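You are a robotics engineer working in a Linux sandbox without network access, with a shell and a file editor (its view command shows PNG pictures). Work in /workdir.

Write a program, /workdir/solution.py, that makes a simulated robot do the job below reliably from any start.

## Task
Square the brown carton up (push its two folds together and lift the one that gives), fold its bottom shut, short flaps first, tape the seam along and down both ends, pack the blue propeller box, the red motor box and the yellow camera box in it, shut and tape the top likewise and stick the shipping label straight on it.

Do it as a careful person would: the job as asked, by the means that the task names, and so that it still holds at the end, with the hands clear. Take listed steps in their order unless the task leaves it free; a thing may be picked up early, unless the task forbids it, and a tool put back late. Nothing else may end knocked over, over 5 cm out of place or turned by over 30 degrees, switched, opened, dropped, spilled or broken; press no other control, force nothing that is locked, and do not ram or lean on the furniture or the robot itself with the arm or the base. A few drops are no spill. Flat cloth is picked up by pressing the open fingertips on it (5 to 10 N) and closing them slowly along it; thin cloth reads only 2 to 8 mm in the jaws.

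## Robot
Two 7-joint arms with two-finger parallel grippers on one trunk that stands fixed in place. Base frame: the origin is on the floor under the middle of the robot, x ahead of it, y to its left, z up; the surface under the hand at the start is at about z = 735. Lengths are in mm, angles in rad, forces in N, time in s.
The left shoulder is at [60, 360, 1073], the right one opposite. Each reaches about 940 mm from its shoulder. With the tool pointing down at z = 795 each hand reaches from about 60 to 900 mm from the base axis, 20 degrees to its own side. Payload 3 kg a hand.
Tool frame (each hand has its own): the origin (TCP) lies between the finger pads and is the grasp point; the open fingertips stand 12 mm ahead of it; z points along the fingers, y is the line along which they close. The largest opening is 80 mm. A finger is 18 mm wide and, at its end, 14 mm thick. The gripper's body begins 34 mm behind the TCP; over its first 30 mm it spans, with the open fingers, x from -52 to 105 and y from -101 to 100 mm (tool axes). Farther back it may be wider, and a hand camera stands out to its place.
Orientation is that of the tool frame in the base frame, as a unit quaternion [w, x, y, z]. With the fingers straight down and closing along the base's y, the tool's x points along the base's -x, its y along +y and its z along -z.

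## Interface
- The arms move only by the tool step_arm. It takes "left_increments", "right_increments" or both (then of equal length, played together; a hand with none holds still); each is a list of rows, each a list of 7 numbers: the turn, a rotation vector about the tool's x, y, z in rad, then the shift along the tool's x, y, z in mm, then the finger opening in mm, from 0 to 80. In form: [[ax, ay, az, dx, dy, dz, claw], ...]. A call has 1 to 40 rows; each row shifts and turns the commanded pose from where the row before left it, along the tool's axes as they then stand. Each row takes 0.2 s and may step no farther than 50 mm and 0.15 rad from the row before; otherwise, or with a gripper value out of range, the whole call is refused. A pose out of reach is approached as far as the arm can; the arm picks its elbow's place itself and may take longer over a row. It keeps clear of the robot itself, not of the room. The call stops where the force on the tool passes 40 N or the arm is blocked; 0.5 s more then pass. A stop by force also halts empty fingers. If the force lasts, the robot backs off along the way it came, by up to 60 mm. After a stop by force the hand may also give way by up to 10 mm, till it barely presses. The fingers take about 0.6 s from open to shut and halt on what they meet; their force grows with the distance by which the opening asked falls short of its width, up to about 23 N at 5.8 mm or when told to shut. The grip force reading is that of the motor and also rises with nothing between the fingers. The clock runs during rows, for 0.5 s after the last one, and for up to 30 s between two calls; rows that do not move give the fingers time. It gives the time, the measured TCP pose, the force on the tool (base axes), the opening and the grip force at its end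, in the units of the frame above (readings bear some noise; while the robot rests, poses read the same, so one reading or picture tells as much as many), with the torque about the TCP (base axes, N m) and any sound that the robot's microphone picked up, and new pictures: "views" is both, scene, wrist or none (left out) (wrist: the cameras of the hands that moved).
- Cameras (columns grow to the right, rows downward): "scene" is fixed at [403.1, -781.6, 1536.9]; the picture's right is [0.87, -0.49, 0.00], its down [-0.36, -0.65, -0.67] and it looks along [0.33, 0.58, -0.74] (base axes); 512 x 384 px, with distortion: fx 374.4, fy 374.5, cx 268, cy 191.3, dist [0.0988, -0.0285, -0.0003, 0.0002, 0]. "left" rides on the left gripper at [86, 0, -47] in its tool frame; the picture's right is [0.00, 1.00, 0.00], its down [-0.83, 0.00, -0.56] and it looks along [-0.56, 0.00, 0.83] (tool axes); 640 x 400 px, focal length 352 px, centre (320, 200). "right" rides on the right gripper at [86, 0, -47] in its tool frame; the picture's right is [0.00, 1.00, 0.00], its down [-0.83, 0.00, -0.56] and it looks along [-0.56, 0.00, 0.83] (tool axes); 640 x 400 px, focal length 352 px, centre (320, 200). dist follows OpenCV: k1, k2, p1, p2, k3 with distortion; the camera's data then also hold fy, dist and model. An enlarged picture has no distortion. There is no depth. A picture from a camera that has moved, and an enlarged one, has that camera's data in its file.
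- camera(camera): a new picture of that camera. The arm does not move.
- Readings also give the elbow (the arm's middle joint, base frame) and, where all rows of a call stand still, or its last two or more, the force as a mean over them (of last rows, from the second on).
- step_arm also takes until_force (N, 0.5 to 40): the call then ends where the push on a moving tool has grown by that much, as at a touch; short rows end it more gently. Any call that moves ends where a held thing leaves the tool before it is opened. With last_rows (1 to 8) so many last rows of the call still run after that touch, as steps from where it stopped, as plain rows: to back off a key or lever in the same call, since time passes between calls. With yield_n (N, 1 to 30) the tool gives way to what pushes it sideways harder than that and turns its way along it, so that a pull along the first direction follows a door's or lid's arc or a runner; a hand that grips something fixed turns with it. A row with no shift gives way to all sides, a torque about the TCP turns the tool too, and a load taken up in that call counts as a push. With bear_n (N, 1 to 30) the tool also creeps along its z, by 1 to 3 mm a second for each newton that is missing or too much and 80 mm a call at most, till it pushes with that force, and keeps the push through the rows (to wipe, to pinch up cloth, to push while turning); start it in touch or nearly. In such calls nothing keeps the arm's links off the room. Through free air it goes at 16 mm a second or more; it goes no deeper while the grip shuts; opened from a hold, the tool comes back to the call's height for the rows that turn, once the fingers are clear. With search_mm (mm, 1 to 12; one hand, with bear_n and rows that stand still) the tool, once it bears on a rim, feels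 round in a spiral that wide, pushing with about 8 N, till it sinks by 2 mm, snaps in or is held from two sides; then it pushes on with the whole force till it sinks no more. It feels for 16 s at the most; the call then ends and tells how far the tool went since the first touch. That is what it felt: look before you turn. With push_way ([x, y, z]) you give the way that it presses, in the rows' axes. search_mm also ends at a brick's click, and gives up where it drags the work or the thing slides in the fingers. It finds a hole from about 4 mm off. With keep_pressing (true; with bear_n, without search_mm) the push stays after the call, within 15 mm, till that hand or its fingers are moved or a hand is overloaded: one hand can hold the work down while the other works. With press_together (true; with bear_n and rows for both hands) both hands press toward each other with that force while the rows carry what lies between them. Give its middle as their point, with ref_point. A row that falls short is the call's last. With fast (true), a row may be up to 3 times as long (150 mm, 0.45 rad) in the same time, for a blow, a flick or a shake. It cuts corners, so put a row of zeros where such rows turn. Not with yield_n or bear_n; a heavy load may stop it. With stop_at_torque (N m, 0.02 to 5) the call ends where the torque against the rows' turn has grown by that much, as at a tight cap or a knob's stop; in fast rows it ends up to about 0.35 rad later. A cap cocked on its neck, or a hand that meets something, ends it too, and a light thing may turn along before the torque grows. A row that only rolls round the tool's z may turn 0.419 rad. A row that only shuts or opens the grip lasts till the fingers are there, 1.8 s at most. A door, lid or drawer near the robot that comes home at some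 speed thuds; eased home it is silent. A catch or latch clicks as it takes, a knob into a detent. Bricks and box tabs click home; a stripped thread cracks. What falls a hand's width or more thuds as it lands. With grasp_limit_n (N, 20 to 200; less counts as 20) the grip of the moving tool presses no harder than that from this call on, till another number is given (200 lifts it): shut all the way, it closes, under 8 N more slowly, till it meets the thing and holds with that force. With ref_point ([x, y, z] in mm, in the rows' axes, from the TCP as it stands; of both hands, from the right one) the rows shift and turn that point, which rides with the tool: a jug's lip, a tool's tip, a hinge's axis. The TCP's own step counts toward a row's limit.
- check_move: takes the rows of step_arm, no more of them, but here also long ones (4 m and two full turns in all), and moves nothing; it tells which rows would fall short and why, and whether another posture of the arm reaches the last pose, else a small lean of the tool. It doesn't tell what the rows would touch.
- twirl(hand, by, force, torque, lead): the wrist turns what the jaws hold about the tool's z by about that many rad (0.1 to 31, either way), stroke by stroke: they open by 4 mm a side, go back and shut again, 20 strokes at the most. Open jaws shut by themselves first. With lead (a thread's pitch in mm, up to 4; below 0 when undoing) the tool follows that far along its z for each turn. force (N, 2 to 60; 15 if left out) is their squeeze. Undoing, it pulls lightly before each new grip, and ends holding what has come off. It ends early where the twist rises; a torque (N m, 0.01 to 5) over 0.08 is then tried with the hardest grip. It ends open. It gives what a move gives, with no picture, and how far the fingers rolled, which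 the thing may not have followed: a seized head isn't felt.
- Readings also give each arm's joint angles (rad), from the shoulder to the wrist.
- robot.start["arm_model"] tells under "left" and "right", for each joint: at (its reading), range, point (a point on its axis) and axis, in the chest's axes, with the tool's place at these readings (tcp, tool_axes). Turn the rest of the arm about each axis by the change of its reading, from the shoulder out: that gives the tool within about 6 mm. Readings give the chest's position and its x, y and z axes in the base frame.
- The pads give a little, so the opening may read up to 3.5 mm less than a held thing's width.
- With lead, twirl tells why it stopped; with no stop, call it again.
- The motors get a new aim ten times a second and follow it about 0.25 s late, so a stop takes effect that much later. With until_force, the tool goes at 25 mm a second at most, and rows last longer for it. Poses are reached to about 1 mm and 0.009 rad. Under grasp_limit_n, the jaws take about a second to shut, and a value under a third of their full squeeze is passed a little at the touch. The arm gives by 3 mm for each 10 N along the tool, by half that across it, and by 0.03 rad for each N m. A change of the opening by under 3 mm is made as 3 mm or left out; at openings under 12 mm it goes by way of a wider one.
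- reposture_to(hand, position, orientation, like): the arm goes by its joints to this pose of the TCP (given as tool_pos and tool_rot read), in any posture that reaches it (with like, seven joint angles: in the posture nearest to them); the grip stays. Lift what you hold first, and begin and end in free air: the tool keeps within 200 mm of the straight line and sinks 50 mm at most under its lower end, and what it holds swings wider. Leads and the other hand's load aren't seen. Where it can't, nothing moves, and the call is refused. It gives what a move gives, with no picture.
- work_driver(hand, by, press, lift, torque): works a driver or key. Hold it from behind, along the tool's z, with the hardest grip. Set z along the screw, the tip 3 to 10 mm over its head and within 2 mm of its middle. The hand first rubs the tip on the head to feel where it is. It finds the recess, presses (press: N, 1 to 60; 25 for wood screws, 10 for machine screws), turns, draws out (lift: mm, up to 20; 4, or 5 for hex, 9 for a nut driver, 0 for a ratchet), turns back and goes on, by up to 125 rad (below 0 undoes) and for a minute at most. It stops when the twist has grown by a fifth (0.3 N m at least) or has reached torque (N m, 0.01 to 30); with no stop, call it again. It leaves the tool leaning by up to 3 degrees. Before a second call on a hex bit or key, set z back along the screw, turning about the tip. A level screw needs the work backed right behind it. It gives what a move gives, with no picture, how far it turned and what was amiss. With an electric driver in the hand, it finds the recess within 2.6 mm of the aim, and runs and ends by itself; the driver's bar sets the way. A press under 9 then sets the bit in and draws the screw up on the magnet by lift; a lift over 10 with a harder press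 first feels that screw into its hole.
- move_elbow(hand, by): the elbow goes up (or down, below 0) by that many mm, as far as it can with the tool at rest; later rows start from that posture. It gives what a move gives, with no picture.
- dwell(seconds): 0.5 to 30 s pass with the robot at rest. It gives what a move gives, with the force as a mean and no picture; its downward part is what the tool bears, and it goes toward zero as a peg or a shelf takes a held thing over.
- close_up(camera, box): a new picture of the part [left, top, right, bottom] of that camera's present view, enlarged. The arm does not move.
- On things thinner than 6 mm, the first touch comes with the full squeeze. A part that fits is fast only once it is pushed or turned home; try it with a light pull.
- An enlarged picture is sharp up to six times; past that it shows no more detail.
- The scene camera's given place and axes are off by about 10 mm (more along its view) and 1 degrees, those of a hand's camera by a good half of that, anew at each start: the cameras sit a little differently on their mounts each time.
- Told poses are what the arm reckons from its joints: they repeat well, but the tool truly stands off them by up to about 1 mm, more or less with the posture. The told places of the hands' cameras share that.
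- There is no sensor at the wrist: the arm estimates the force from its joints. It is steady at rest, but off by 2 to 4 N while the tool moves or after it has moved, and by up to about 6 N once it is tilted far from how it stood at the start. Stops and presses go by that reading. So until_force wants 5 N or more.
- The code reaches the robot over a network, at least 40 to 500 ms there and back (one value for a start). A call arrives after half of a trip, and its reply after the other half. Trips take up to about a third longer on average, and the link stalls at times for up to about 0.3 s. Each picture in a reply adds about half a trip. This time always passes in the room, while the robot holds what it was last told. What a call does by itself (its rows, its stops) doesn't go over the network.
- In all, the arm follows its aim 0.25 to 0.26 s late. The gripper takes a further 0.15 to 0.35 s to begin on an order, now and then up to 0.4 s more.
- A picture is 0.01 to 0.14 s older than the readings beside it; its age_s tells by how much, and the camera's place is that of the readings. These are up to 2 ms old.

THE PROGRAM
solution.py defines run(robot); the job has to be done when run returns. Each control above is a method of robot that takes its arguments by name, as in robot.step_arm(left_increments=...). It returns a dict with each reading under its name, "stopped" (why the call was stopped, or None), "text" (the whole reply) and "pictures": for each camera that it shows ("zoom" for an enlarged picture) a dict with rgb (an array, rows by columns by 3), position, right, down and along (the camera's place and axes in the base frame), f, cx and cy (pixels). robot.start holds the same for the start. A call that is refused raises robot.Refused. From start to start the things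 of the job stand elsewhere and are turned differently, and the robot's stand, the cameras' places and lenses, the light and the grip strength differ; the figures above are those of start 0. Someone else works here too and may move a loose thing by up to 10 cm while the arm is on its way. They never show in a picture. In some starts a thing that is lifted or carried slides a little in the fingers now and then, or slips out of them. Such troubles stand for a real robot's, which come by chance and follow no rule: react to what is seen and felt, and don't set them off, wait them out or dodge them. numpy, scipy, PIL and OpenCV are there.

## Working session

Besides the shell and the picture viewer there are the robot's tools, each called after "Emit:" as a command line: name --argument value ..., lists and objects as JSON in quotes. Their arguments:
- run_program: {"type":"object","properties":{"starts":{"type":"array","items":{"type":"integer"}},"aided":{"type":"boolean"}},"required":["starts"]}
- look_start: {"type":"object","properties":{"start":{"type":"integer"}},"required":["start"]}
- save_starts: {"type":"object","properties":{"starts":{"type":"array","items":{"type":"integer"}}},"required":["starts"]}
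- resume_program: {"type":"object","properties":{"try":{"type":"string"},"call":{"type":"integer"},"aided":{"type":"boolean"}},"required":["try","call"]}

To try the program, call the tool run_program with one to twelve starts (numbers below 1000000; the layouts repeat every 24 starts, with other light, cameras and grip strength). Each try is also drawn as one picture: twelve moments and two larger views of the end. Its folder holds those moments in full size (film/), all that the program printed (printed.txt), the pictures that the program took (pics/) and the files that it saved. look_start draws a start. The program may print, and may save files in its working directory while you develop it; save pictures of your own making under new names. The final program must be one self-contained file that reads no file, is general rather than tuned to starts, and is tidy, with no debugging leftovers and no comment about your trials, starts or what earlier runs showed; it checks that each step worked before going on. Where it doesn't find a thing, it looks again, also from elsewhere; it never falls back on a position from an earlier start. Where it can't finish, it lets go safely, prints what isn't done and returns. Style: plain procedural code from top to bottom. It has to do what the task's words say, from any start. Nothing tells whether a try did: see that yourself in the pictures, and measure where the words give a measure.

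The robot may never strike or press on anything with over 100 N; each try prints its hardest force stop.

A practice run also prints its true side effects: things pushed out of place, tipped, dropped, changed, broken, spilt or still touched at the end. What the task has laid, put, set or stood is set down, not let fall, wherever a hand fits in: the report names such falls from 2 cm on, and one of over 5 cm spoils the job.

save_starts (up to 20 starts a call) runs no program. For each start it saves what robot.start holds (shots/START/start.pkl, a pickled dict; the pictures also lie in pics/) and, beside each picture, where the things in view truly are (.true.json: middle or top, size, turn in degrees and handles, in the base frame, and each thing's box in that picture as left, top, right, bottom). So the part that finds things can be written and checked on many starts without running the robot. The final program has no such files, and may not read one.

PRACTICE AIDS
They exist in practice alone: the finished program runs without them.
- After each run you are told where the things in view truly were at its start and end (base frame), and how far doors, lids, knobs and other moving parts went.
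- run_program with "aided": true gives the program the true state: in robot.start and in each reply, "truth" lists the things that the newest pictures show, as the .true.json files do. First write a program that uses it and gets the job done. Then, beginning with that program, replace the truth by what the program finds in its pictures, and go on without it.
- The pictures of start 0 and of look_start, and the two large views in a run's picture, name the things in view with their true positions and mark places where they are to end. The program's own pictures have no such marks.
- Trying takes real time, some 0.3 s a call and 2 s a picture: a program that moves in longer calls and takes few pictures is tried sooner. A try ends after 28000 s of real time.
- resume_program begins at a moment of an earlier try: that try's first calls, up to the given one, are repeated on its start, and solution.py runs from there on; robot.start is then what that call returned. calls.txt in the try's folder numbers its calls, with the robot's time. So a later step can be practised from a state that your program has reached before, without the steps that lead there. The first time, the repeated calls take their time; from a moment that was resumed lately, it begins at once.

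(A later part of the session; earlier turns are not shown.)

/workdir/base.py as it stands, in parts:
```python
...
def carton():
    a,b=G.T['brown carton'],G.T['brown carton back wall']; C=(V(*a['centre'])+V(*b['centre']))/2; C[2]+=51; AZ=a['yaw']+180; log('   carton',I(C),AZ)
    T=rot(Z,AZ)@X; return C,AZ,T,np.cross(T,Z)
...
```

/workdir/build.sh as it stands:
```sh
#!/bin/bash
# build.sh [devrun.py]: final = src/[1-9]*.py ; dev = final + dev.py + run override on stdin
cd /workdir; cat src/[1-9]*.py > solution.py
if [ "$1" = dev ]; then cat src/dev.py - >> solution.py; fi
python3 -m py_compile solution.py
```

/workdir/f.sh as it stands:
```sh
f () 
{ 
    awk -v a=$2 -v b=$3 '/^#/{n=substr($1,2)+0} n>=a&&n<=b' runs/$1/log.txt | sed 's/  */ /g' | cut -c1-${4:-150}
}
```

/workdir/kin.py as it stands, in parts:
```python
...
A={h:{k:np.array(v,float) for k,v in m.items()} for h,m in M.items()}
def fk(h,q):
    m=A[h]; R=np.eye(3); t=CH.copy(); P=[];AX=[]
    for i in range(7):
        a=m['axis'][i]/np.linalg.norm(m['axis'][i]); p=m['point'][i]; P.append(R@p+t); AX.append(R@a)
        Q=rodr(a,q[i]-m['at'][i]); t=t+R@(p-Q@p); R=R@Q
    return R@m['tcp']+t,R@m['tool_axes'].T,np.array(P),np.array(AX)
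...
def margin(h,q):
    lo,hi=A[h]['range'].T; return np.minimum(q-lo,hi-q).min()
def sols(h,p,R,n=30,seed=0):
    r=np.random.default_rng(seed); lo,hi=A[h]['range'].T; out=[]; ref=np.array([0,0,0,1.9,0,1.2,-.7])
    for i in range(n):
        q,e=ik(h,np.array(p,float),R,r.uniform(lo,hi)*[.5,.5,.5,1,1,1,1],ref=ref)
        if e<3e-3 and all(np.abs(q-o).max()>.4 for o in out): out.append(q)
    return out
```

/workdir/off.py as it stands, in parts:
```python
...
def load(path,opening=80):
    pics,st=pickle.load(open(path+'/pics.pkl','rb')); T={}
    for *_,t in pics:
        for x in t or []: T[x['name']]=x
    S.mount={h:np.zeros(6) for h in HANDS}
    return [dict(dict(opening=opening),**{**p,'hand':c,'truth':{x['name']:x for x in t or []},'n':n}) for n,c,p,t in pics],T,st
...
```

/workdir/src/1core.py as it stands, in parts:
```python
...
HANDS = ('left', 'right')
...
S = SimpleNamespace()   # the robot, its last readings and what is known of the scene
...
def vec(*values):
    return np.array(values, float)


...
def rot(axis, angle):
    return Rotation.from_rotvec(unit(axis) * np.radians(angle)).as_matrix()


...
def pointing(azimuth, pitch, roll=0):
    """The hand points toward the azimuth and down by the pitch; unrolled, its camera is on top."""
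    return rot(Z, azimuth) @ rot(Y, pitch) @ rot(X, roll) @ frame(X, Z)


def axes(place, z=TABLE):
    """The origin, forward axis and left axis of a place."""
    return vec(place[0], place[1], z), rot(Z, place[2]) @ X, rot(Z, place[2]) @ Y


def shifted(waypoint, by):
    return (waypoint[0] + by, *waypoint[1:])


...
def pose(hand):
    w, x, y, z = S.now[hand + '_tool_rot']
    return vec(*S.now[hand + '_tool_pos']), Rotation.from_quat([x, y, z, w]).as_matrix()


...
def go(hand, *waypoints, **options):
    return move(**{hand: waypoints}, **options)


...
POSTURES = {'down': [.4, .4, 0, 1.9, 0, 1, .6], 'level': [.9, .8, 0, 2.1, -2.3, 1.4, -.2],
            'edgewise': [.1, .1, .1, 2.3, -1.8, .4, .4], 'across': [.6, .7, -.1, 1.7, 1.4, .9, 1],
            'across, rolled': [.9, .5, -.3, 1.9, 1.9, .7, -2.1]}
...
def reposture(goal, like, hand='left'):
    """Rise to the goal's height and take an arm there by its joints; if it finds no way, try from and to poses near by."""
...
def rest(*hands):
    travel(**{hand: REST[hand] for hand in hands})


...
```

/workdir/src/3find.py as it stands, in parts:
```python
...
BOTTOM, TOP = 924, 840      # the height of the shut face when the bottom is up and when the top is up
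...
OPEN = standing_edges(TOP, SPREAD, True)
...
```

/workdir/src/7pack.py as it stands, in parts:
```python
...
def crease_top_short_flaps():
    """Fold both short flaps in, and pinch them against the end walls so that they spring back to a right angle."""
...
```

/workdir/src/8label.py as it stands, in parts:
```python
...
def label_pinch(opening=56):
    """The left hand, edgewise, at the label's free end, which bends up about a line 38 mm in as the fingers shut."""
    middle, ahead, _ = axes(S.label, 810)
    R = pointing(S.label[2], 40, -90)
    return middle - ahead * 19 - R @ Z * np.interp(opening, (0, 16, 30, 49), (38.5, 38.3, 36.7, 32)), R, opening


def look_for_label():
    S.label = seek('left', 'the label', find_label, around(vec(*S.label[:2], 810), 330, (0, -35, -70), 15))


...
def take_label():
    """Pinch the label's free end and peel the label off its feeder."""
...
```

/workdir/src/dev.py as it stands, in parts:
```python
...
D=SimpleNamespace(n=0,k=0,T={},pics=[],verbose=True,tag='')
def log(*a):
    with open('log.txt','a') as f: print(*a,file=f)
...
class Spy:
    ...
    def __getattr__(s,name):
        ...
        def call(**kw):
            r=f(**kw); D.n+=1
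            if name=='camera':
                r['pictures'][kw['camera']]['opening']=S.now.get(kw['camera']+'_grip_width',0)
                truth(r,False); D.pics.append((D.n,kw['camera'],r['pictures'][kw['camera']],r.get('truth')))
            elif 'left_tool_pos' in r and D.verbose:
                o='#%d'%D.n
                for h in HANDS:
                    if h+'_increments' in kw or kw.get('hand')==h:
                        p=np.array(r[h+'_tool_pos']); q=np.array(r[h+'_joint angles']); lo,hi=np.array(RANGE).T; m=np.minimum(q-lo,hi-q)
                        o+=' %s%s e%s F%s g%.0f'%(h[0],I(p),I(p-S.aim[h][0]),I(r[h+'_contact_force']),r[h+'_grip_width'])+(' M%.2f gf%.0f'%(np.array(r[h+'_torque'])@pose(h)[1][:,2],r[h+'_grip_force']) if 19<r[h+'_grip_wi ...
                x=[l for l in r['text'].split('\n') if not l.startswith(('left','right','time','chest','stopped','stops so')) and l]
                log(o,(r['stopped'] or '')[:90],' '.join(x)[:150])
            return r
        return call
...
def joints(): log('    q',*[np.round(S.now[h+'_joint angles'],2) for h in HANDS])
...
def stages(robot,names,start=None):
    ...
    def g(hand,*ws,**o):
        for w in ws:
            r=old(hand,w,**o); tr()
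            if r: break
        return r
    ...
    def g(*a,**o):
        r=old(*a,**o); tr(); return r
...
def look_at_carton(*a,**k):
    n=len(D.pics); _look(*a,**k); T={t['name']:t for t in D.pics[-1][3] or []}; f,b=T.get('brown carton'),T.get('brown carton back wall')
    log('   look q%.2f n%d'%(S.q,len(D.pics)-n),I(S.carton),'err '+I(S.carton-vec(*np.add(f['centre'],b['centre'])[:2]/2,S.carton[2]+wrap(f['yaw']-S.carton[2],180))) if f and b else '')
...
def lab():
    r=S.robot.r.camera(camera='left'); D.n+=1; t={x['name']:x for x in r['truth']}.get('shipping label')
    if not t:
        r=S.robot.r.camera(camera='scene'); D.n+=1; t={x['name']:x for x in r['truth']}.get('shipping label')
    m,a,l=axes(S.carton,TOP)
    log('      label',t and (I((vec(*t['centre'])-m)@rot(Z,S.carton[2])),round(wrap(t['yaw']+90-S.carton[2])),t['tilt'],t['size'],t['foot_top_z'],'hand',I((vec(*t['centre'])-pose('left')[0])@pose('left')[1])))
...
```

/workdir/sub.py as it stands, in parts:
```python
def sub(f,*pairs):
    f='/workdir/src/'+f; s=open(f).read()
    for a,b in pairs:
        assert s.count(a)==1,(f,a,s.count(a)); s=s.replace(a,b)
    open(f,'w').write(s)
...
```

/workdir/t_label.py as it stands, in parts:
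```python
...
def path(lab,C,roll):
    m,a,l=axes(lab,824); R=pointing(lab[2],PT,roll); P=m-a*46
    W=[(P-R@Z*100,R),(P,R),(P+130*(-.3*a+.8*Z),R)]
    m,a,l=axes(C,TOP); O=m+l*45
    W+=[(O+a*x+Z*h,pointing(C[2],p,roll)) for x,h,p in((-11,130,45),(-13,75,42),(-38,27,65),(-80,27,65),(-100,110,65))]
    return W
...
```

```bash
cd /workdir; tail -5 runs/090_start11/calls.txt | cut -c1-500; echo; tail -16 runs/090_start1/calls.txt | cut -c1-330; echo; tail -14 runs/090_start13/calls.txt | cut -c1-330
```

```text
245 708.6 s camera
246 711.9 s step_arm
247 712.2 s camera
248 716.9 s step_arm
249 717.3 s camera

362 952.4 s step_arm
363 952.7 s camera
364 957.8 s step_arm
365 959.0 s step_arm
366 962.4 s reposture_to
367 965.4 s step_arm
368 967.1 s step_arm
369 971.0 s step_arm
370 975.4 s step_arm
371 977.0 s step_arm
372 978.1 s step_arm
373 979.9 s step_arm
374 982.5 s step_arm
375 984.9 s step_arm
376 985.8 s step_arm
377 986.1 s camera

321 784.8 s step_arm
322 785.9 s step_arm
323 789.1 s reposture_to
324 791.8 s step_arm
325 793.4 s step_arm
326 797.1 s step_arm
327 801.2 s step_arm
328 802.2 s step_arm
329 803.0 s step_arm
330 805.1 s step_arm
331 807.4 s step_arm
332 808.7 s step_arm
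333 809.5 s step_arm
334 809.5 s camera
```

```bash
cd /workdir; cat kin.py; cat off.py | head -40; cat sub.py; . f.sh; f 090_start11 246 249 300
```

```text
import pickle,numpy as np
from scipy.spatial.transform import Rotation as Rot
M=pickle.load(open('/workdir/shots/0/start.pkl','rb'))['arm_model']; CH=np.array([0,0,1073.])
def rodr(a,t):
    K=np.array([[0,-a[2],a[1]],[a[2],0,-a[0]],[-a[1],a[0],0]]); return np.eye(3)+np.sin(t)*K+(1-np.cos(t))*K@K
A={h:{k:np.array(v,float) for k,v in m.items()} for h,m in M.items()}
def fk(h,q):
    m=A[h]; R=np.eye(3); t=CH.copy(); P=[];AX=[]
    for i in range(7):
        a=m['axis'][i]/np.linalg.norm(m['axis'][i]); p=m['point'][i]; P.append(R@p+t); AX.append(R@a)
        Q=rodr(a,q[i]-m['at'][i]); t=t+R@(p-Q@p); R=R@Q
    return R@m['tcp']+t,R@m['tool_axes'].T,np.array(P),np.array(AX)
def ik(h,p,R,q0,it=80,ref=None,marg=0.05):
    q=np.array(q0,float); lo,hi=A[h]['range'].T; lo=lo+marg; hi=hi-marg
    for k in range(it):
        t,Rr,P,AX=fk(h,q); e=np.r_[(p-t)/300,Rot.from_matrix(R@Rr.T).as_rotvec()]
        J=np.vstack([np.cross(AX,t-P).T/300,AX.T]); Ji=J.T@np.linalg.inv(J@J.T+2e-3*np.eye(6))
        d=Ji@e
        if ref is not None and k<it-15: d+=(np.eye(7)-Ji@J)@(ref-q)*.2
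        elif np.linalg.norm(e)<1e-3: break
        d*=min(1,.4/np.abs(d).max()); q=np.clip(q+d,lo,hi)
    return q,np.linalg.norm(e)
def margin(h,q):
    lo,hi=A[h]['range'].T; return np.minimum(q-lo,hi-q).min()
def sols(h,p,R,n=30,seed=0):
    r=np.random.default_rng(seed); lo,hi=A[h]['range'].T; out=[]; ref=np.array([0,0,0,1.9,0,1.2,-.7])
    for i in range(n):
        q,e=ik(h,np.array(p,float),R,r.uniform(lo,hi)*[.5,.5,.5,1,1,1,1],ref=ref)
        if e<3e-3 and all(np.abs(q-o).max()>.4 for o in out): out.append(q)
    return out
import glob,pickle,time,sys
for f in sorted(glob.glob('/workdir/src/[1-9]*.py')): exec(open(f).read())
np.set_printoptions(suppress=True,precision=2,linewidth=200)
def load(path,opening=80):
    pics,st=pickle.load(open(path+'/pics.pkl','rb')); T={}
    for *_,t in pics:
        for x in t or []: T[x['name']]=x
    S.mount={h:np.zeros(6) for h in HANDS}
    return [dict(dict(opening=opening),**{**p,'hand':c,'truth':{x['name']:x for x in t or []},'n':n}) for n,c,p,t in pics],T,st
def show(ims,cols=3,sc=1,out='v/a.png'):
    ims=list(ims)+[0*ims[0]]*(-len(ims)%cols)
    cv2.imwrite(out,cv2.resize(np.vstack([np.hstack(ims[i:i+cols]) for i in range(0,len(ims),cols)]),None,fx=sc,fy=sc,interpolation=cv2.INTER_AREA)[...,::-1])
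def draw(p,edges,place,im=None,col=(0,255,0)):
    im=p['rgb'].copy() if im is None else im
    for e in edges:
        a,b=project(p,placed(vec(*place)[None],np.array(e[:2]))[0]); cv2.line(im,tuple((a*16).astype(int)),tuple((b*16).astype(int)),col,1,cv2.LINE_AA,4)
    return im
def err(p,t,dy=0,per=360): return None if p is None else (p-vec(*t['centre'][:2],0)+Z*(wrap(p[2]-t['yaw']-dy,per)-p[2])).round(1)
def ortho(p,place,z,xr,yr,res=.4,st=20):
    xs,ys=np.arange(*xr,res),np.arange(yr[1],yr[0],-res); G=grid(xs,ys,z).swapaxes(0,1); W=placed(vec(*place)[None],G.reshape(-1,3))[0].reshape(G.shape)
    o=sample(p['rgb'],project(p,W)).copy(); g=o.copy()
    if st:
        for v in range(-600,600,st): cv2.line(g,(int((v-xs[0])/res),0),(int((v-xs[0])/res),3000),(0,255,0) if v else (0,0,255)); cv2.line(g,(0,int((ys[0]-v)/res)),(3000,int((ys[0]-v)/res)),(0,255,0) if v else (0,0,255))
    return cv2.addWeighted(o,.7,g,.3,0)
def sub(f,*pairs):
    f='/workdir/src/'+f; s=open(f).read()
    for a,b in pairs:
        assert s.count(a)==1,(f,a,s.count(a)); s=s.replace(a,b)
    open(f,'w').write(s)
def redef(f,name,new):
    import re
    f='/workdir/src/'+f; s=open(f).read()
    m=re.search(r'^def %s\(.*?(?=^\S|\Z)'%name,s.replace('\n)','\n '),re.S|re.M); assert m,name
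    tail=m.group(0)[len(m.group(0).rstrip('\n')):]
    open(f,'w').write(s[:m.start()]+new.strip('\n')+(tail if new.strip() else '')+s[m.end():])
#246 r(568,-291,1102) e(-1,-1,0) F(0,-1,1) g80 
 look q0.79 n1 (646,-123,-25) err (-1,-1,-1)
#248 l(540,-54,971) e(37,4,14) F(1,0,0) g0 r(733,-214,996) e(-55,-25,39) F(1,-2,3) g0 
FAIL OutOfReach('a pose is out of reach') [('fold_top', 1629), ('crease_top_short_flaps', 1491), ('travel', 230), ('move', 152)]
 q [ 0.32 0.37 0.44 1.88 -0.26 0.9 -0.86] [ 0.47 0.53 -0.31 1.53 0.14 1.13 -1.01]
 snap s01
 T lbF=90
```

```bash
cd /workdir; cat > /tmp/k.py <<'E'
import sys; sys.path.insert(0,'/workdir')
from off import *
import kin
def show_sols(name,p,R):
    print(name,p.round())
    for q in kin.sols('left',p,R,60):
        t,_,P,_=kin.fk('left',q); print('   ',q.round(2),'m%.2f'%kin.margin('left',q),'elbow',P[3].round())
for s in (1,13,5,15):
    st=pickle.load(open(f'runs/090_start{s}/mark_tape_top.pkl','rb'))[0]
    vars(S).update(st); print('START',s,S.carton.round(),S.label.round())
    m,a,l=axes(S.carton,TOP)
    show_sols('pinch',*label_pinch()[:2])
    show_sols('lay',m+l*45-a*11+Z*180,pointing(S.carton[2],40,-90))
for h,q in (('left',[0.32,0.37,0.44,1.88,-0.26,0.9,-0.86]),('right',[0.47,0.53,-0.31,1.53,0.14,1.13,-1.01])):
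    t,R,P,_=kin.fk(h,np.array(q)); print(h,t.round(),P.round(),R.round(2))
E
python3 /tmp/k.py
```

```text
START 1 [ 676. -130.   10.] [794. 194. -29.]
pinch [756. 215. 831.]
    [-0.22  0.85  0.52  1.58  2.5   0.02  1.7 ] m0.36 elbow [ 346.  381. 1229.]
    [-0.75  1.22  0.94  1.68 -2.26  0.17 -0.41] m0.51 elbow [ 335.  524. 1137.]
    [-0.07  0.86  0.12  1.88 -0.7  -0.48 -1.33] m0.09 elbow [ 353.  370. 1217.]
    [ 2.72 -0.95 -2.47  1.97  0.04 -0.41 -2.31] m0.14 elbow [ 351.  433. 1203.]
    [ 2.15 -1.66 -1.86  1.79 -2.24  0.52 -0.9 ] m0.07 elbow [ 297.  578. 1022.]
    [-1.81 -1.63  1.79  1.92  2.58  1.1  -2.99] m0.10 elbow [ 213.   74. 1036.]
lay [ 657.  -87. 1020.]
    [ 0.7   0.48  0.04  1.69 -1.18  0.73  0.17] m1.24 elbow [ 227.  217. 1314.]
    [-1.42 -1.03  1.9   1.77  0.43  0.42 -0.76] m0.70 elbow [  94.   67. 1212.]
START 13 [694. -79.   4.] [840. 269. -24.]
pinch [800. 287. 831.]
    [ 2.68 -0.99 -2.55  1.84 -0.15 -0.32 -2.13] m0.18 elbow [ 350.  453. 1190.]
    [-0.37  0.99  0.66  1.4   2.3  -0.11  1.76] m0.32 elbow [ 358.  422. 1191.]
    [-0.69  1.18  0.78  1.52 -2.05  0.03 -0.51] m0.55 elbow [ 340.  515. 1140.]
    [-0.28  0.95  0.26  1.73 -0.82 -0.37 -1.31] m0.21 elbow [ 357.  425. 1193.]
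    [ 0.53  0.86 -0.48  1.65  2.12  0.47 -3.6 ] m0.05 elbow [ 328.  248. 1223.]
    [ 2.74 -1.02 -2.46  1.36  2.46 -0.13  1.56] m0.12 elbow [ 359.  429. 1183.]
    [ 2.14 -1.66 -1.86  1.65 -2.12  0.47 -1.01] m0.07 elbow [ 294.  581. 1021.]
    [-2.01 -1.64  1.78  1.78  2.56  1.09 -2.97] m0.09 elbow [ 266.  109. 1033.]
lay [ 680.  -35. 1020.]
    [ 2.77 -0.98 -1.79  1.8  -1.95  1.2   0.1 ] m0.09 elbow [ 343.  385. 1234.]
    [ 0.56  0.43  0.05  1.79 -1.29  0.53  0.13] m1.11 elbow [ 232.  248. 1327.]
    [-1.54 -0.84  2.02  1.9   0.32  0.19 -0.9 ] m0.77 elbow [ 125.   97. 1256.]
START 5 [ 634. -137.   16.] [846.  39. -12.]
pinch [804.  49. 831.]
    [ 0.19  1.01  0.18  1.31 -1.88  0.15  0.24] m0.72 elbow [ 362.  288. 1173.]
    [ 0.69  1.05 -0.4   1.55 -0.12 -0.25 -1.02] m0.32 elbow [ 320.  186. 1165.]
    [-2.42 -1.07  2.61  1.5  -0.54 -0.25 -0.55] m0.25 elbow [ 321.  186. 1162.]
    [ 2.67 -1.58 -1.85  1.46 -2.41  0.79 -0.33] m0.15 elbow [ 377.  432. 1046.]
    [-1.83 -1.68  1.83  1.4   2.16  0.52 -2.25] m0.05 elbow [ 218.   80. 1019.]
lay [ 612.  -97. 1020.]
    [ 0.73  0.44  0.11  1.75 -1.17  0.88  0.28] m1.29 elbow [ 210.  216. 1325.]
    [-1.28 -1.05  1.83  1.83  0.36  0.53 -0.59] m0.68 elbow [  55.   64. 1211.]
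START 15 [ 678. -150.   10.] [856.  34.   0.]
pinch [813.  34. 831.]
    [ 0.9   1.15 -0.66  1.46 -0.15 -0.06 -0.61] m0.51 elbow [ 297.  146. 1142.]
    [-2.22 -1.17  2.48  1.46  0.07 -0.07 -0.8 ] m0.38 elbow [ 292.  139. 1137.]
    [ 2.8  -1.52 -1.89  1.39 -2.38  0.96 -0.11] m0.06 elbow [ 385.  393. 1063.]
    [-1.88 -1.68  1.86  1.3   1.7   0.39 -1.7 ] m0.05 elbow [ 229.   87. 1016.]
lay [ 659. -107. 1020.]
    [ 0.74  0.53  0.01  1.62 -1.14  0.74  0.14] m1.20 elbow [ 229.  204. 1305.]
    [-1.43 -1.08  1.89  1.69  0.47  0.47 -0.77] m0.65 elbow [  98.   61. 1198.]
left [539. -55. 973.] [[  60.  360. 1073.]
 [  60.  360. 1073.]
 [ 168.  324. 1368.]
 [ 224.  269. 1341.]
 [ 471.   11. 1177.]
 [ 471.   11. 1177.]
 [ 533.  -56. 1073.]] [[ 0.18  0.98  0.06]
 [ 0.98 -0.18  0.01]
 [ 0.02  0.06 -1.  ]]
right [ 733. -213.  999.] [[  60. -360. 1073.]
 [  60. -360. 1073.]
 [ 202. -288. 1346.]
 [ 274. -279. 1306.]
 [ 650. -219. 1208.]
 [ 650. -219. 1208.]
 [ 735. -210. 1099.]] [[-0.41 -0.91 -0.02]
 [-0.91  0.41 -0.03]
 [ 0.04  0.   -1.  ]]
```

```bash
cd /workdir; python3 - <<'E'
from sub import *
sub('dev.py',("""                x=[l for l in r['text'].split('\\n') if not l.startswith(('left','right','time','chest','stopped','stops so')) and l]
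                log(o,(r['stopped'] or '')[:90],' '.join(x)[:150])""",
"""                x=[l for l in r['text'].split('\\n') if ('short' in l or not l.startswith(('left','right','time','chest','stopped','stops so'))) and l]
                log(o,(r['stopped'] or '')[:90],' '.join(x)[:300])"""),
("""            r=f(**kw); D.n+=1
""","""            try: r=f(**kw)
            except s.Refused as e: log('   refused',name,str(e)[:260]); raise
            D.n+=1
"""))
E
./build.sh dev <<'E'
def run(robot):
    def here(path):
        def f():
            aim=S.aim; vars(S).update(pickle.load(open(path,'rb'))[0]); S.aim=aim
        return f
    def ex13():
        S.claw['left']=0; D.q='left'; joints()
        middle, ahead, left = axes(S.carton, TOP)
        goal=(middle + left * 45 + ahead * -11 + Z * 180, pointing(S.carton[2], 40, -90), 0)
        def rp(g,like):
            x, y, z, w = Rotation.from_matrix(g[1]).as_quat()
            with suppress(S.robot.Refused):
                S.now=S.robot.reposture_to(hand='left',position=[float(v) for v in g[0]],orientation=[float(v) for v in (w,x,y,z)],**({'like':like} if like else {}))
                S.aim['left']=pose('left'); return True
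        go('left',(vec(*S.aim['left'][0][:2],1020),S.aim['left'][1]))
        if rp(goal,POSTURES['edgewise']): return
        if rp(goal,[.6,.45,.05,1.75,-1.25,.6,.15]): return
        if rp(goal,None): return
    def ex11():
        S.claw['left']=80; look_at_carton(TOP,OPEN); crease_top_short_flaps()
    if robot.start['left_tool_pos'][1]>200: stages(robot,[here('/workdir/runs/090_start13/mark_tape_top.pkl'),ex13])
    else: stages(robot,[here('/workdir/runs/090_start11/mark_pack_boxes.pkl'),ex11])
E
grep -n "restore\|mark_" src/dev.py | head -3; ls runs/090_start13/*.pkl | head -3
```

```text
60:    pickle.dump(({k:v for k,v in vars(S).items() if k not in('robot','now')},D.n,D.T,getattr(D,'scene',None)),open('mark_%s.pkl'%name,'wb'))
61:def restore(path):
79:    if start: restore(start)
runs/090_start13/mark_clear_the_table.pkl
runs/090_start13/mark_fold_bottom.pkl
runs/090_start13/mark_fold_top.pkl
```

Emit:
resume_program --try "090_start13" --call 327 --aided true

```text
start 13: the program ran to its end; ended at 741 s after 4 calls; force stops 3, the hardest at 50 N; side effects: order motors on the floor; order props on the floor; order label is still touched; picture: runs/091_start13/film.png
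truly, at the start (base frame, mm): brown carton middle [655.0, -108.0, 737.0], turned -82.0 degrees; blue propeller box middle [729.0, 350.0, 750.0], turned 99.0 degrees; brown carton inside top [611.0, -114.0, 823.0], turned -82.0 degrees; red motor box middle [688.0, 127.0, 752.0], turned -167.0 degrees; yellow camera box middle [629.0, 311.0, 752.0], turned 160.0 degrees; shipping label middle [839.0, 268.0, 810.0], turned -115.0 degrees; brown carton front bottom flap middle [562.0, -120.0, 737.0], turned to 0.0 degrees (shut 90.0, open 0.0); brown carton left bottom flap middle [561.0, -85.0, 744.0], turned to 0.0 degrees (shut 90.0, open 0.0); brown carton back bottom flap middle [584.0, -289.0, 747.0], turned to 0.0 degrees (shut 90.0, open 0.0); brown carton left wall middle [650.0, -73.0, 744.0], turned to 2.0 degrees (shut 90.0, open 0.0); brown carton back wall middle [677.0, -277.0, 747.0], turned to 178.0 degrees (shut 90.0, open 0.0); brown carton left top flap middle [740.0, -62.0, 744.0], turned to 0.0 degrees (shut 90.0, open 0.0); brown carton front top flap middle [748.0, -96.0, 737.0], turned to 0.0 degrees (shut 90.0, open 0.0); brown carton back top flap middle [770.0, -264.0, 747.0], turned to 0.0 degrees (shut 90.0, open 0.0); label feeder middle [863.0, 257.0, 772.0], turned -115.0 degrees
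truly, at the end (base frame, mm): brown carton middle [383.0, -139.0, 133.0], turned -15.0 degrees; blue propeller box middle [492.0, -92.0, 15.0], turned -108.0 degrees; brown carton inside top [405.0, -55.0, 177.0], turned -15.0 degrees; red motor box middle [365.0, 5.0, 17.0], turned -131.0 degrees; yellow camera box middle [629.0, 96.0, 752.0], turned -161.0 degrees; shipping label middle [793.0, 290.0, 976.0], turned -115.0 degrees; label feeder middle [863.0, 257.0, 772.0], turned -115.0 degrees
truly, parts that move: brown carton front bottom flap turns from 90 (shut) to 0 (open) degrees: 0 at the start, 0 to 90.3 on the way, 90 at the end; brown carton left bottom flap turns from 90 (shut) to 0 (open) degrees: 0 at the start, 0 to 169 on the way, 89.8 at the end; brown carton back bottom flap turns from 90 (shut) to 0 (open) degrees: 0 at the start, -2.8 to 90.3 on the way, 90 at the end; brown carton left wall turns from 90 (shut) to 0 (open) degrees: 2 at the start, 2 to 92.7 on the way, 87.7 at the end; brown carton back wall turns from 90 (shut) to 0 (open) degrees: 178 at the start, 87.3 to 178 on the way, 92.3 at the end; brown carton left top flap turns from 90 (shut) to 0 (open) degrees: 0 at the start, -10.1 to 6.4 on the way, 0.3 at the end; brown carton front top flap turns from 90 (shut) to 0 (open) degrees: 0 at the start, -97.2 to 1.5 on the way, -57.7 at the end; brown carton back top flap turns from 90 (shut) to 0 (open) degrees: 0 at the start, -111.4 to 1.3 on the way, -59 at the end
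```

Emit:
resume_program --try "090_start11" --call 245 --aided true

```text
start 11: the program ran to its end; ended at 719 s after 5 calls; force stops 0; side effects: none; picture: runs/092_start11/film.png
truly, at the start (base frame, mm): brown carton middle [768.0, -254.0, 737.0], turned -116.0 degrees; blue propeller box middle [788.0, 166.0, 750.0], turned 133.0 degrees; brown carton inside top [728.0, -234.0, 823.0], turned -116.0 degrees; red motor box middle [738.0, -37.0, 752.0], turned -7.0 degrees; yellow camera box middle [629.0, 122.0, 752.0], turned 58.0 degrees; shipping label middle [875.0, -15.0, 810.0], turned -113.0 degrees; brown carton back bottom flap middle [609.0, -365.0, 747.0], turned to 0.0 degrees (shut 90.0, open 0.0); brown carton right bottom flap middle [597.0, -398.0, 740.0], turned to -0.0 degrees (shut 90.0, open 0.0); brown carton front bottom flap middle [684.0, -212.0, 737.0], turned to 0.0 degrees (shut 90.0, open 0.0); brown carton left bottom flap middle [703.0, -182.0, 744.0], turned to 0.0 degrees (shut 90.0, open 0.0); brown carton back wall middle [693.0, -406.0, 747.0], turned to 178.0 degrees (shut 90.0, open 0.0); brown carton left wall middle [784.0, -222.0, 744.0], turned to 2.0 degrees (shut 90.0, open 0.0); brown carton back top flap middle [778.0, -448.0, 747.0], turned to 0.0 degrees (shut 90.0, open 0.0); label feeder middle [899.0, -26.0, 772.0], turned -113.0 degrees
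truly, at the end (base frame, mm): brown carton middle [614.0, -203.0, 787.0], turned 156.0 degrees; blue propeller box middle [647.0, -124.0, 754.0], turned 65.0 degrees; brown carton inside top [649.0, -124.0, 743.0], turned 156.0 degrees; red motor box middle [662.0, -87.0, 786.0], turned 65.0 degrees; yellow camera box middle [632.0, -156.0, 786.0], turned -114.0 degrees; shipping label middle [875.0, -15.0, 810.0], turned -113.0 degrees; brown carton right top flap middle [535.0, -73.0, 877.0], turned to -0.0 degrees (shut 90.0, open 0.0); brown carton left top flap middle [757.0, -173.0, 877.0], turned to 0.0 degrees (shut 90.0, open 0.0); brown carton right wall middle [535.0, -73.0, 787.0], turned to 87.7 degrees (shut 90.0, open 0.0); brown carton front top flap middle [600.0, -233.0, 867.0], turned to -48.6 degrees (shut 90.0, open 0.0); brown carton back top flap middle [692.0, -13.0, 867.0], turned to -48.6 degrees (shut 90.0, open 0.0); brown carton left wall middle [758.0, -173.0, 787.0], turned to 87.7 degrees (shut 90.0, open 0.0); brown carton back wall middle [679.0, -42.0, 787.0], turned to 92.3 degrees (shut 90.0, open 0.0); brown carton right bottom flap middle [575.0, -89.0, 741.0], turned to 89.9 degrees (shut 90.0, open 0.0); brown carton left bottom flap middle [717.0, -157.0, 741.0], turned to 89.9 degrees (shut 90.0, open 0.0); brown carton back bottom flap middle [661.0, -82.0, 737.0], turned to 90.1 degrees (shut 90.0, open 0.0)
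truly, parts that move: brown carton back bottom flap turns from 90 (shut) to 0 (open) degrees: 0 at the start, -2.7 to 90.3 on the way, 90.1 at the end; brown carton right bottom flap turns from 90 (shut) to 0 (open) degrees: -0 at the start, -0 to 172 on the way, 89.9 at the end; brown carton front bottom flap turns from 90 (shut) to 0 (open) degrees: 0 at the start, 0 to 90.3 on the way, 90.1 at the end; brown carton left bottom flap turns from 90 (shut) to 0 (open) degrees: 0 at the start, 0 to 165.9 on the way, 89.9 at the end; brown carton back wall turns from 90 (shut) to 0 (open) degrees: 178 at the start, 86.9 to 178 on the way, 92.3 at the end; brown carton left wall turns from 90 (shut) to 0 (open) degrees: 2 at the start, 2 to 93.1 on the way, 87.7 at the end; brown carton back top flap turns from 90 (shut) to 0 (open) degrees: 0 at the start, -95.9 to 2 on the way, -48.6 at the end; brown carton front top flap turns from 90 (shut) to 0 (open) degrees: 0 at the start, -96 to 1.4 on the way, -48.6 at the end
```

```bash
cd /workdir; cat runs/091_start13/log.txt | cut -c1-420; echo; cat runs/092_start11/log.txt | cut -c1-500
```

```text
    q [-0.65  0.77  0.62  1.72 -2.01 -0.15 -0.26] [-0.62  1.08  0.16  1.9   0.6   1.51  0.09]
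#1 l(759,305,1019) e(0,1,-1) F(-1,0,-1) g0 j6!0.13 [-0.2,0.6,0.1,1.6,-2.1,-0.4,0.1]  hardest press of base, trunk or arm so far: 34 N
   refused reposture_to it found no way there; nothing moved
   refused reposture_to it found no way there; nothing moved
   refused reposture_to it found no way there; nothing moved

#1 r(569,-290,1101) e(1,0,-2) F(1,-1,2) g80  
#2 r(568,-290,1103) e(-1,0,1) F(0,0,-1) g80  
   look q0.77 n1 (645,-123,-25) err (-1,0,-1)
#4 l(539,-54,972) e(36,3,15) F(0,-1,1) g0 r(733,-214,996) e(-55,-26,39) F(1,1,0) g0  left hand out of reach, approached as far as the arm can: row 7 (row 7: the arm would meet the other arm; short by 9.0 mm and 0.07 rad)
FAIL OutOfReach('a pose is out of reach') [('ex11', 1830), ('crease_top_short_flaps', 1491), ('travel', 230), ('move', 152)]
    q [ 0.31  0.37  0.44  1.88 -0.26  0.89 -0.86] [ 0.53  0.54 -0.38  1.53  0.18  1.12 -1.02]
   snap s01
    T (614,-203,787,156,90) bbF=90 btF=-49 ftF=-49 lbF=90 lW=88 rbF=90
```

```bash
cd /workdir; cat > /tmp/k.py <<'E'
import sys; sys.path.insert(0,'/workdir')
from off import *
import kin
a=np.array([-0.2,0.6,0.1,1.6,-2.1,-0.4,0.1]); b=np.array([0.56,0.43,0.05,1.79,-1.29,0.53,0.13])
for s in np.linspace(0,1,6):
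    t,R,P,_=kin.fk('left',a+(b-a)*s); print(t.round(),R[:,2].round(2))
print(kin.A['left']['range'])
E
python3 /tmp/k.py; grep -h "reposture" runs/090_start1{,3}/calls.txt | tr '\n' ' '; for s in 5 6 7 9 10 12 15 19 21; do python3 - <<E
import pickle,numpy as np
st=pickle.load(open('runs/090_start$s/mark_tape_top.pkl','rb'))[0]; print($s,st['label'].round(),st['carton'].round(),end=' ')
E
sed -n '/^== tape_top/,$p' runs/090_start$s/log.txt | grep -c "j[0-9]!"; done
```

```text
[756. 296. 980.] [ 0.67 -0.3  -0.68]
[774. 215. 996.] [ 0.74 -0.25 -0.63]
[ 775.  139. 1009.] [ 0.78 -0.19 -0.6 ]
[ 759.   71. 1018.] [ 0.8  -0.12 -0.59]
[ 727.   12. 1021.] [ 0.79 -0.04 -0.61]
[ 680.  -37. 1018.] [ 0.76  0.05 -0.64]
[[-2.86  2.86]
 [-1.73  1.73]
 [-2.86  2.86]
 [ 0.1   3.04]
 [-2.86  2.86]
 [-0.58  3.12]
 [-3.65  2.08]]
78 204.6 s reposture_to 102 275.4 s reposture_to 112 302.2 s reposture_to 141 369.6 s reposture_to 190 499.0 s reposture_to 194 510.6 s reposture_to 214 562.6 s reposture_to 221 587.4 s reposture_to 303 798.2 s reposture_to 313 826.5 s reposture_to 366 962.4 s reposture_to 65 164.5 s reposture_to 89 228.4 s reposture_to 98 251.9 s reposture_to 147 373.1 s reposture_to 167 417.6 s reposture_to 173 440.1 s reposture_to 238 590.8 s reposture_to 260 640.8 s reposture_to 269 665.6 s reposture_to 323 789.1 s reposture_to 5 [846.  39. -12.] [ 634. -137.   16.] 0
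6 [799.  54.  24.] [ 635. -148.   15.] 0
7 [819.  95.  -8.] [ 634. -137.   17.] 0
9 [831.  69. -10.] [ 633. -134.   15.] 0
10 [791.  82.  -6.] [ 597. -122.   22.] 0
12 [810. -39.  15.] [ 585. -160.   24.] 0
15 [856.  34.   0.] [ 678. -150.   10.] 0
19 [751. 120.  -6.] [ 597. -121.   22.] 0
21 [755.  34.  -0.] [ 589. -154.   24.] 0
```

```bash
cd /workdir; cat > /tmp/k.py <<'E'
import sys; sys.path.insert(0,'/workdir')
from off import *
import kin
for h in HANDS:
  for j7 in (0,.5,-1):
    t,R,P,AX=kin.fk(h,np.array([-0.2,0.6,0.1,1.6,-2.1,-0.4,j7])); print(h,j7,'axis6',(AX[5]@R).round(3),'pt',((P[5]-t)@R).round(),'axis7',(AX[6]@R).round(2))
E
python3 /tmp/k.py
./build.sh dev <<'E'
def run(robot):
    def ex():
        D.q='left'
        rest('right'); look_for_label()
        S.carton=vec(694,-79,4)
        middle, ahead, left = axes(S.carton, TOP)
        goal=(middle + left * 45 + ahead * -11 + Z * 180, pointing(S.carton[2], 40, -90))
        def rp(g,like):
            x, y, z, w = Rotation.from_matrix(g[1]).as_quat()
            with suppress(S.robot.Refused):
                S.now=S.robot.reposture_to(hand='left',position=[float(v) for v in g[0]],orientation=[float(v) for v in (w,x,y,z)],**({'like':like} if like else {}))
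                S.aim['left']=pose('left'); return True
        p=label_pinch(); a=axes(S.label)[1]
        log('empty'); reposture(shifted(p, Z * 190 - a * 100), POSTURES['edgewise'])
        go('left',shifted(p, Z * 100 - a * 39),shifted(p, Z * 190 - a * 39))
        rp(goal,POSTURES['edgewise'])
        log('label'); look_for_label(); take_label(); lab()
        go('left',(vec(*S.aim['left'][0][:2],1020),S.aim['left'][1]))
        if rp(goal,POSTURES['edgewise']): return
        q=S.now['left_joint angles']; P,R=S.aim['left']
        for sg in (1,):
            ax=R@rot(Z,-np.degrees(q[6]))@Y
            go('left',(P,rot(ax,sg*10)@R)); j=S.now['left_joint angles'][5]
            sg=np.sign(j-q[5]); log('sign',sg)
            go('left',(P,rot(ax,sg*np.degrees(.4-q[5]))@R)); lab()
        if rp(goal,POSTURES['edgewise']): lab(); return
        go('left',goal); lab()
    stages(robot,['survey',ex])
E
```

```text
left 0 axis6 [0. 1. 0.] pt [  88.    0. -207.] axis7 [ 0.  0. -1.]
left 0.5 axis6 [-0.48  0.88  0.  ] pt [  77.   42. -207.] axis7 [ 0. -0. -1.]
left -1 axis6 [0.84 0.54 0.  ] pt [  48.  -74. -207.] axis7 [ 0.  0. -1.]
right 0 axis6 [ 0.  1. -0.] pt [  88.   -0. -207.] axis7 [-0. -0.  1.]
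right 0.5 axis6 [ 0.48  0.88 -0.  ] pt [  77.  -42. -207.] axis7 [-0. -0.  1.]
right -1 axis6 [-0.84  0.54 -0.  ] pt [  48.   74. -207.] axis7 [-0. -0.  1.]
```

Emit:
run_program --starts '[13]' --aided true

```text
start 13: the program ran to its end; ended at 64 s after 34 calls; force stops 0; side effects: order label is still touched; picture: runs/093_start13/film.png
truly, at the start (base frame, mm): brown carton middle [655.0, -108.0, 737.0], turned -82.0 degrees; blue propeller box middle [729.0, 350.0, 750.0], turned 99.0 degrees; brown carton inside top [611.0, -114.0, 823.0], turned -82.0 degrees; red motor box middle [688.0, 127.0, 752.0], turned -167.0 degrees; yellow camera box middle [629.0, 311.0, 752.0], turned 160.0 degrees; shipping label middle [839.0, 268.0, 810.0], turned -115.0 degrees; brown carton front bottom flap middle [562.0, -120.0, 737.0], turned to 0.0 degrees (shut 90.0, open 0.0); brown carton left bottom flap middle [561.0, -85.0, 744.0], turned to 0.0 degrees (shut 90.0, open 0.0); brown carton back bottom flap middle [584.0, -289.0, 747.0], turned to 0.0 degrees (shut 90.0, open 0.0); brown carton left wall middle [650.0, -73.0, 744.0], turned to 2.0 degrees (shut 90.0, open 0.0); brown carton back wall middle [677.0, -277.0, 747.0], turned to 178.0 degrees (shut 90.0, open 0.0); brown carton left top flap middle [740.0, -62.0, 744.0], turned to 0.0 degrees (shut 90.0, open 0.0); brown carton front top flap middle [748.0, -96.0, 737.0], turned to 0.0 degrees (shut 90.0, open 0.0); brown carton back top flap middle [770.0, -264.0, 747.0], turned to 0.0 degrees (shut 90.0, open 0.0); label feeder middle [863.0, 257.0, 772.0], turned -115.0 degrees
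truly, at the end (base frame, mm): blue propeller box middle [729.0, 350.0, 750.0], turned 99.0 degrees; red motor box middle [688.0, 127.0, 752.0], turned -167.0 degrees; yellow camera box middle [629.0, 311.0, 752.0], turned 160.0 degrees; shipping label middle [769.0, 225.0, 984.0], turned -79.0 degrees; label feeder middle [863.0, 257.0, 772.0], turned -115.0 degrees; brown carton left top flap middle [740.0, -62.0, 744.0], turned to 0.0 degrees (shut 90.0, open 0.0); brown carton left wall middle [650.0, -73.0, 744.0], turned to 2.0 degrees (shut 90.0, open 0.0); brown carton right bottom flap middle [593.0, -323.0, 740.0], turned to -0.0 degrees (shut 90.0, open 0.0); brown carton front top flap middle [748.0, -96.0, 737.0], turned to 0.0 degrees (shut 90.0, open 0.0); brown carton back bottom flap middle [584.0, -289.0, 747.0], turned to 0.0 degrees (shut 90.0, open 0.0); brown carton left bottom flap middle [561.0, -85.0, 744.0], turned to 0.0 degrees (shut 90.0, open 0.0); brown carton right wall middle [682.0, -312.0, 740.0], turned to 2.0 degrees (shut 90.0, open 0.0); brown carton back wall middle [677.0, -277.0, 747.0], turned to 178.0 degrees (shut 90.0, open 0.0)
truly, parts that move: brown carton front bottom flap turns from 90 (shut) to 0 (open) degrees: 0 at the start, 0 to 0 on the way, 0 at the end; brown carton left bottom flap turns from 90 (shut) to 0 (open) degrees: 0 at the start, 0 to 0 on the way, 0 at the end; brown carton back bottom flap turns from 90 (shut) to 0 (open) degrees: 0 at the start, 0 to 0 on the way, 0 at the end; brown carton left wall turns from 90 (shut) to 0 (open) degrees: 2 at the start, 2 to 2 on the way, 2 at the end; brown carton back wall turns from 90 (shut) to 0 (open) degrees: 178 at the start, 178 to 178 on the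 way, 178 at the end; brown carton left top flap turns from 90 (shut) to 0 (open) degrees: 0 at the start, 0 to 0 on the way, 0 at the end; brown carton front top flap turns from 90 (shut) to 0 (open) degrees: 0 at the start, 0 to 0 on the way, 0 at the end; brown carton back top flap turns from 90 (shut) to 0 (open) degrees: 0 at the start, 0 to 0 on the way, 0 at the end
```

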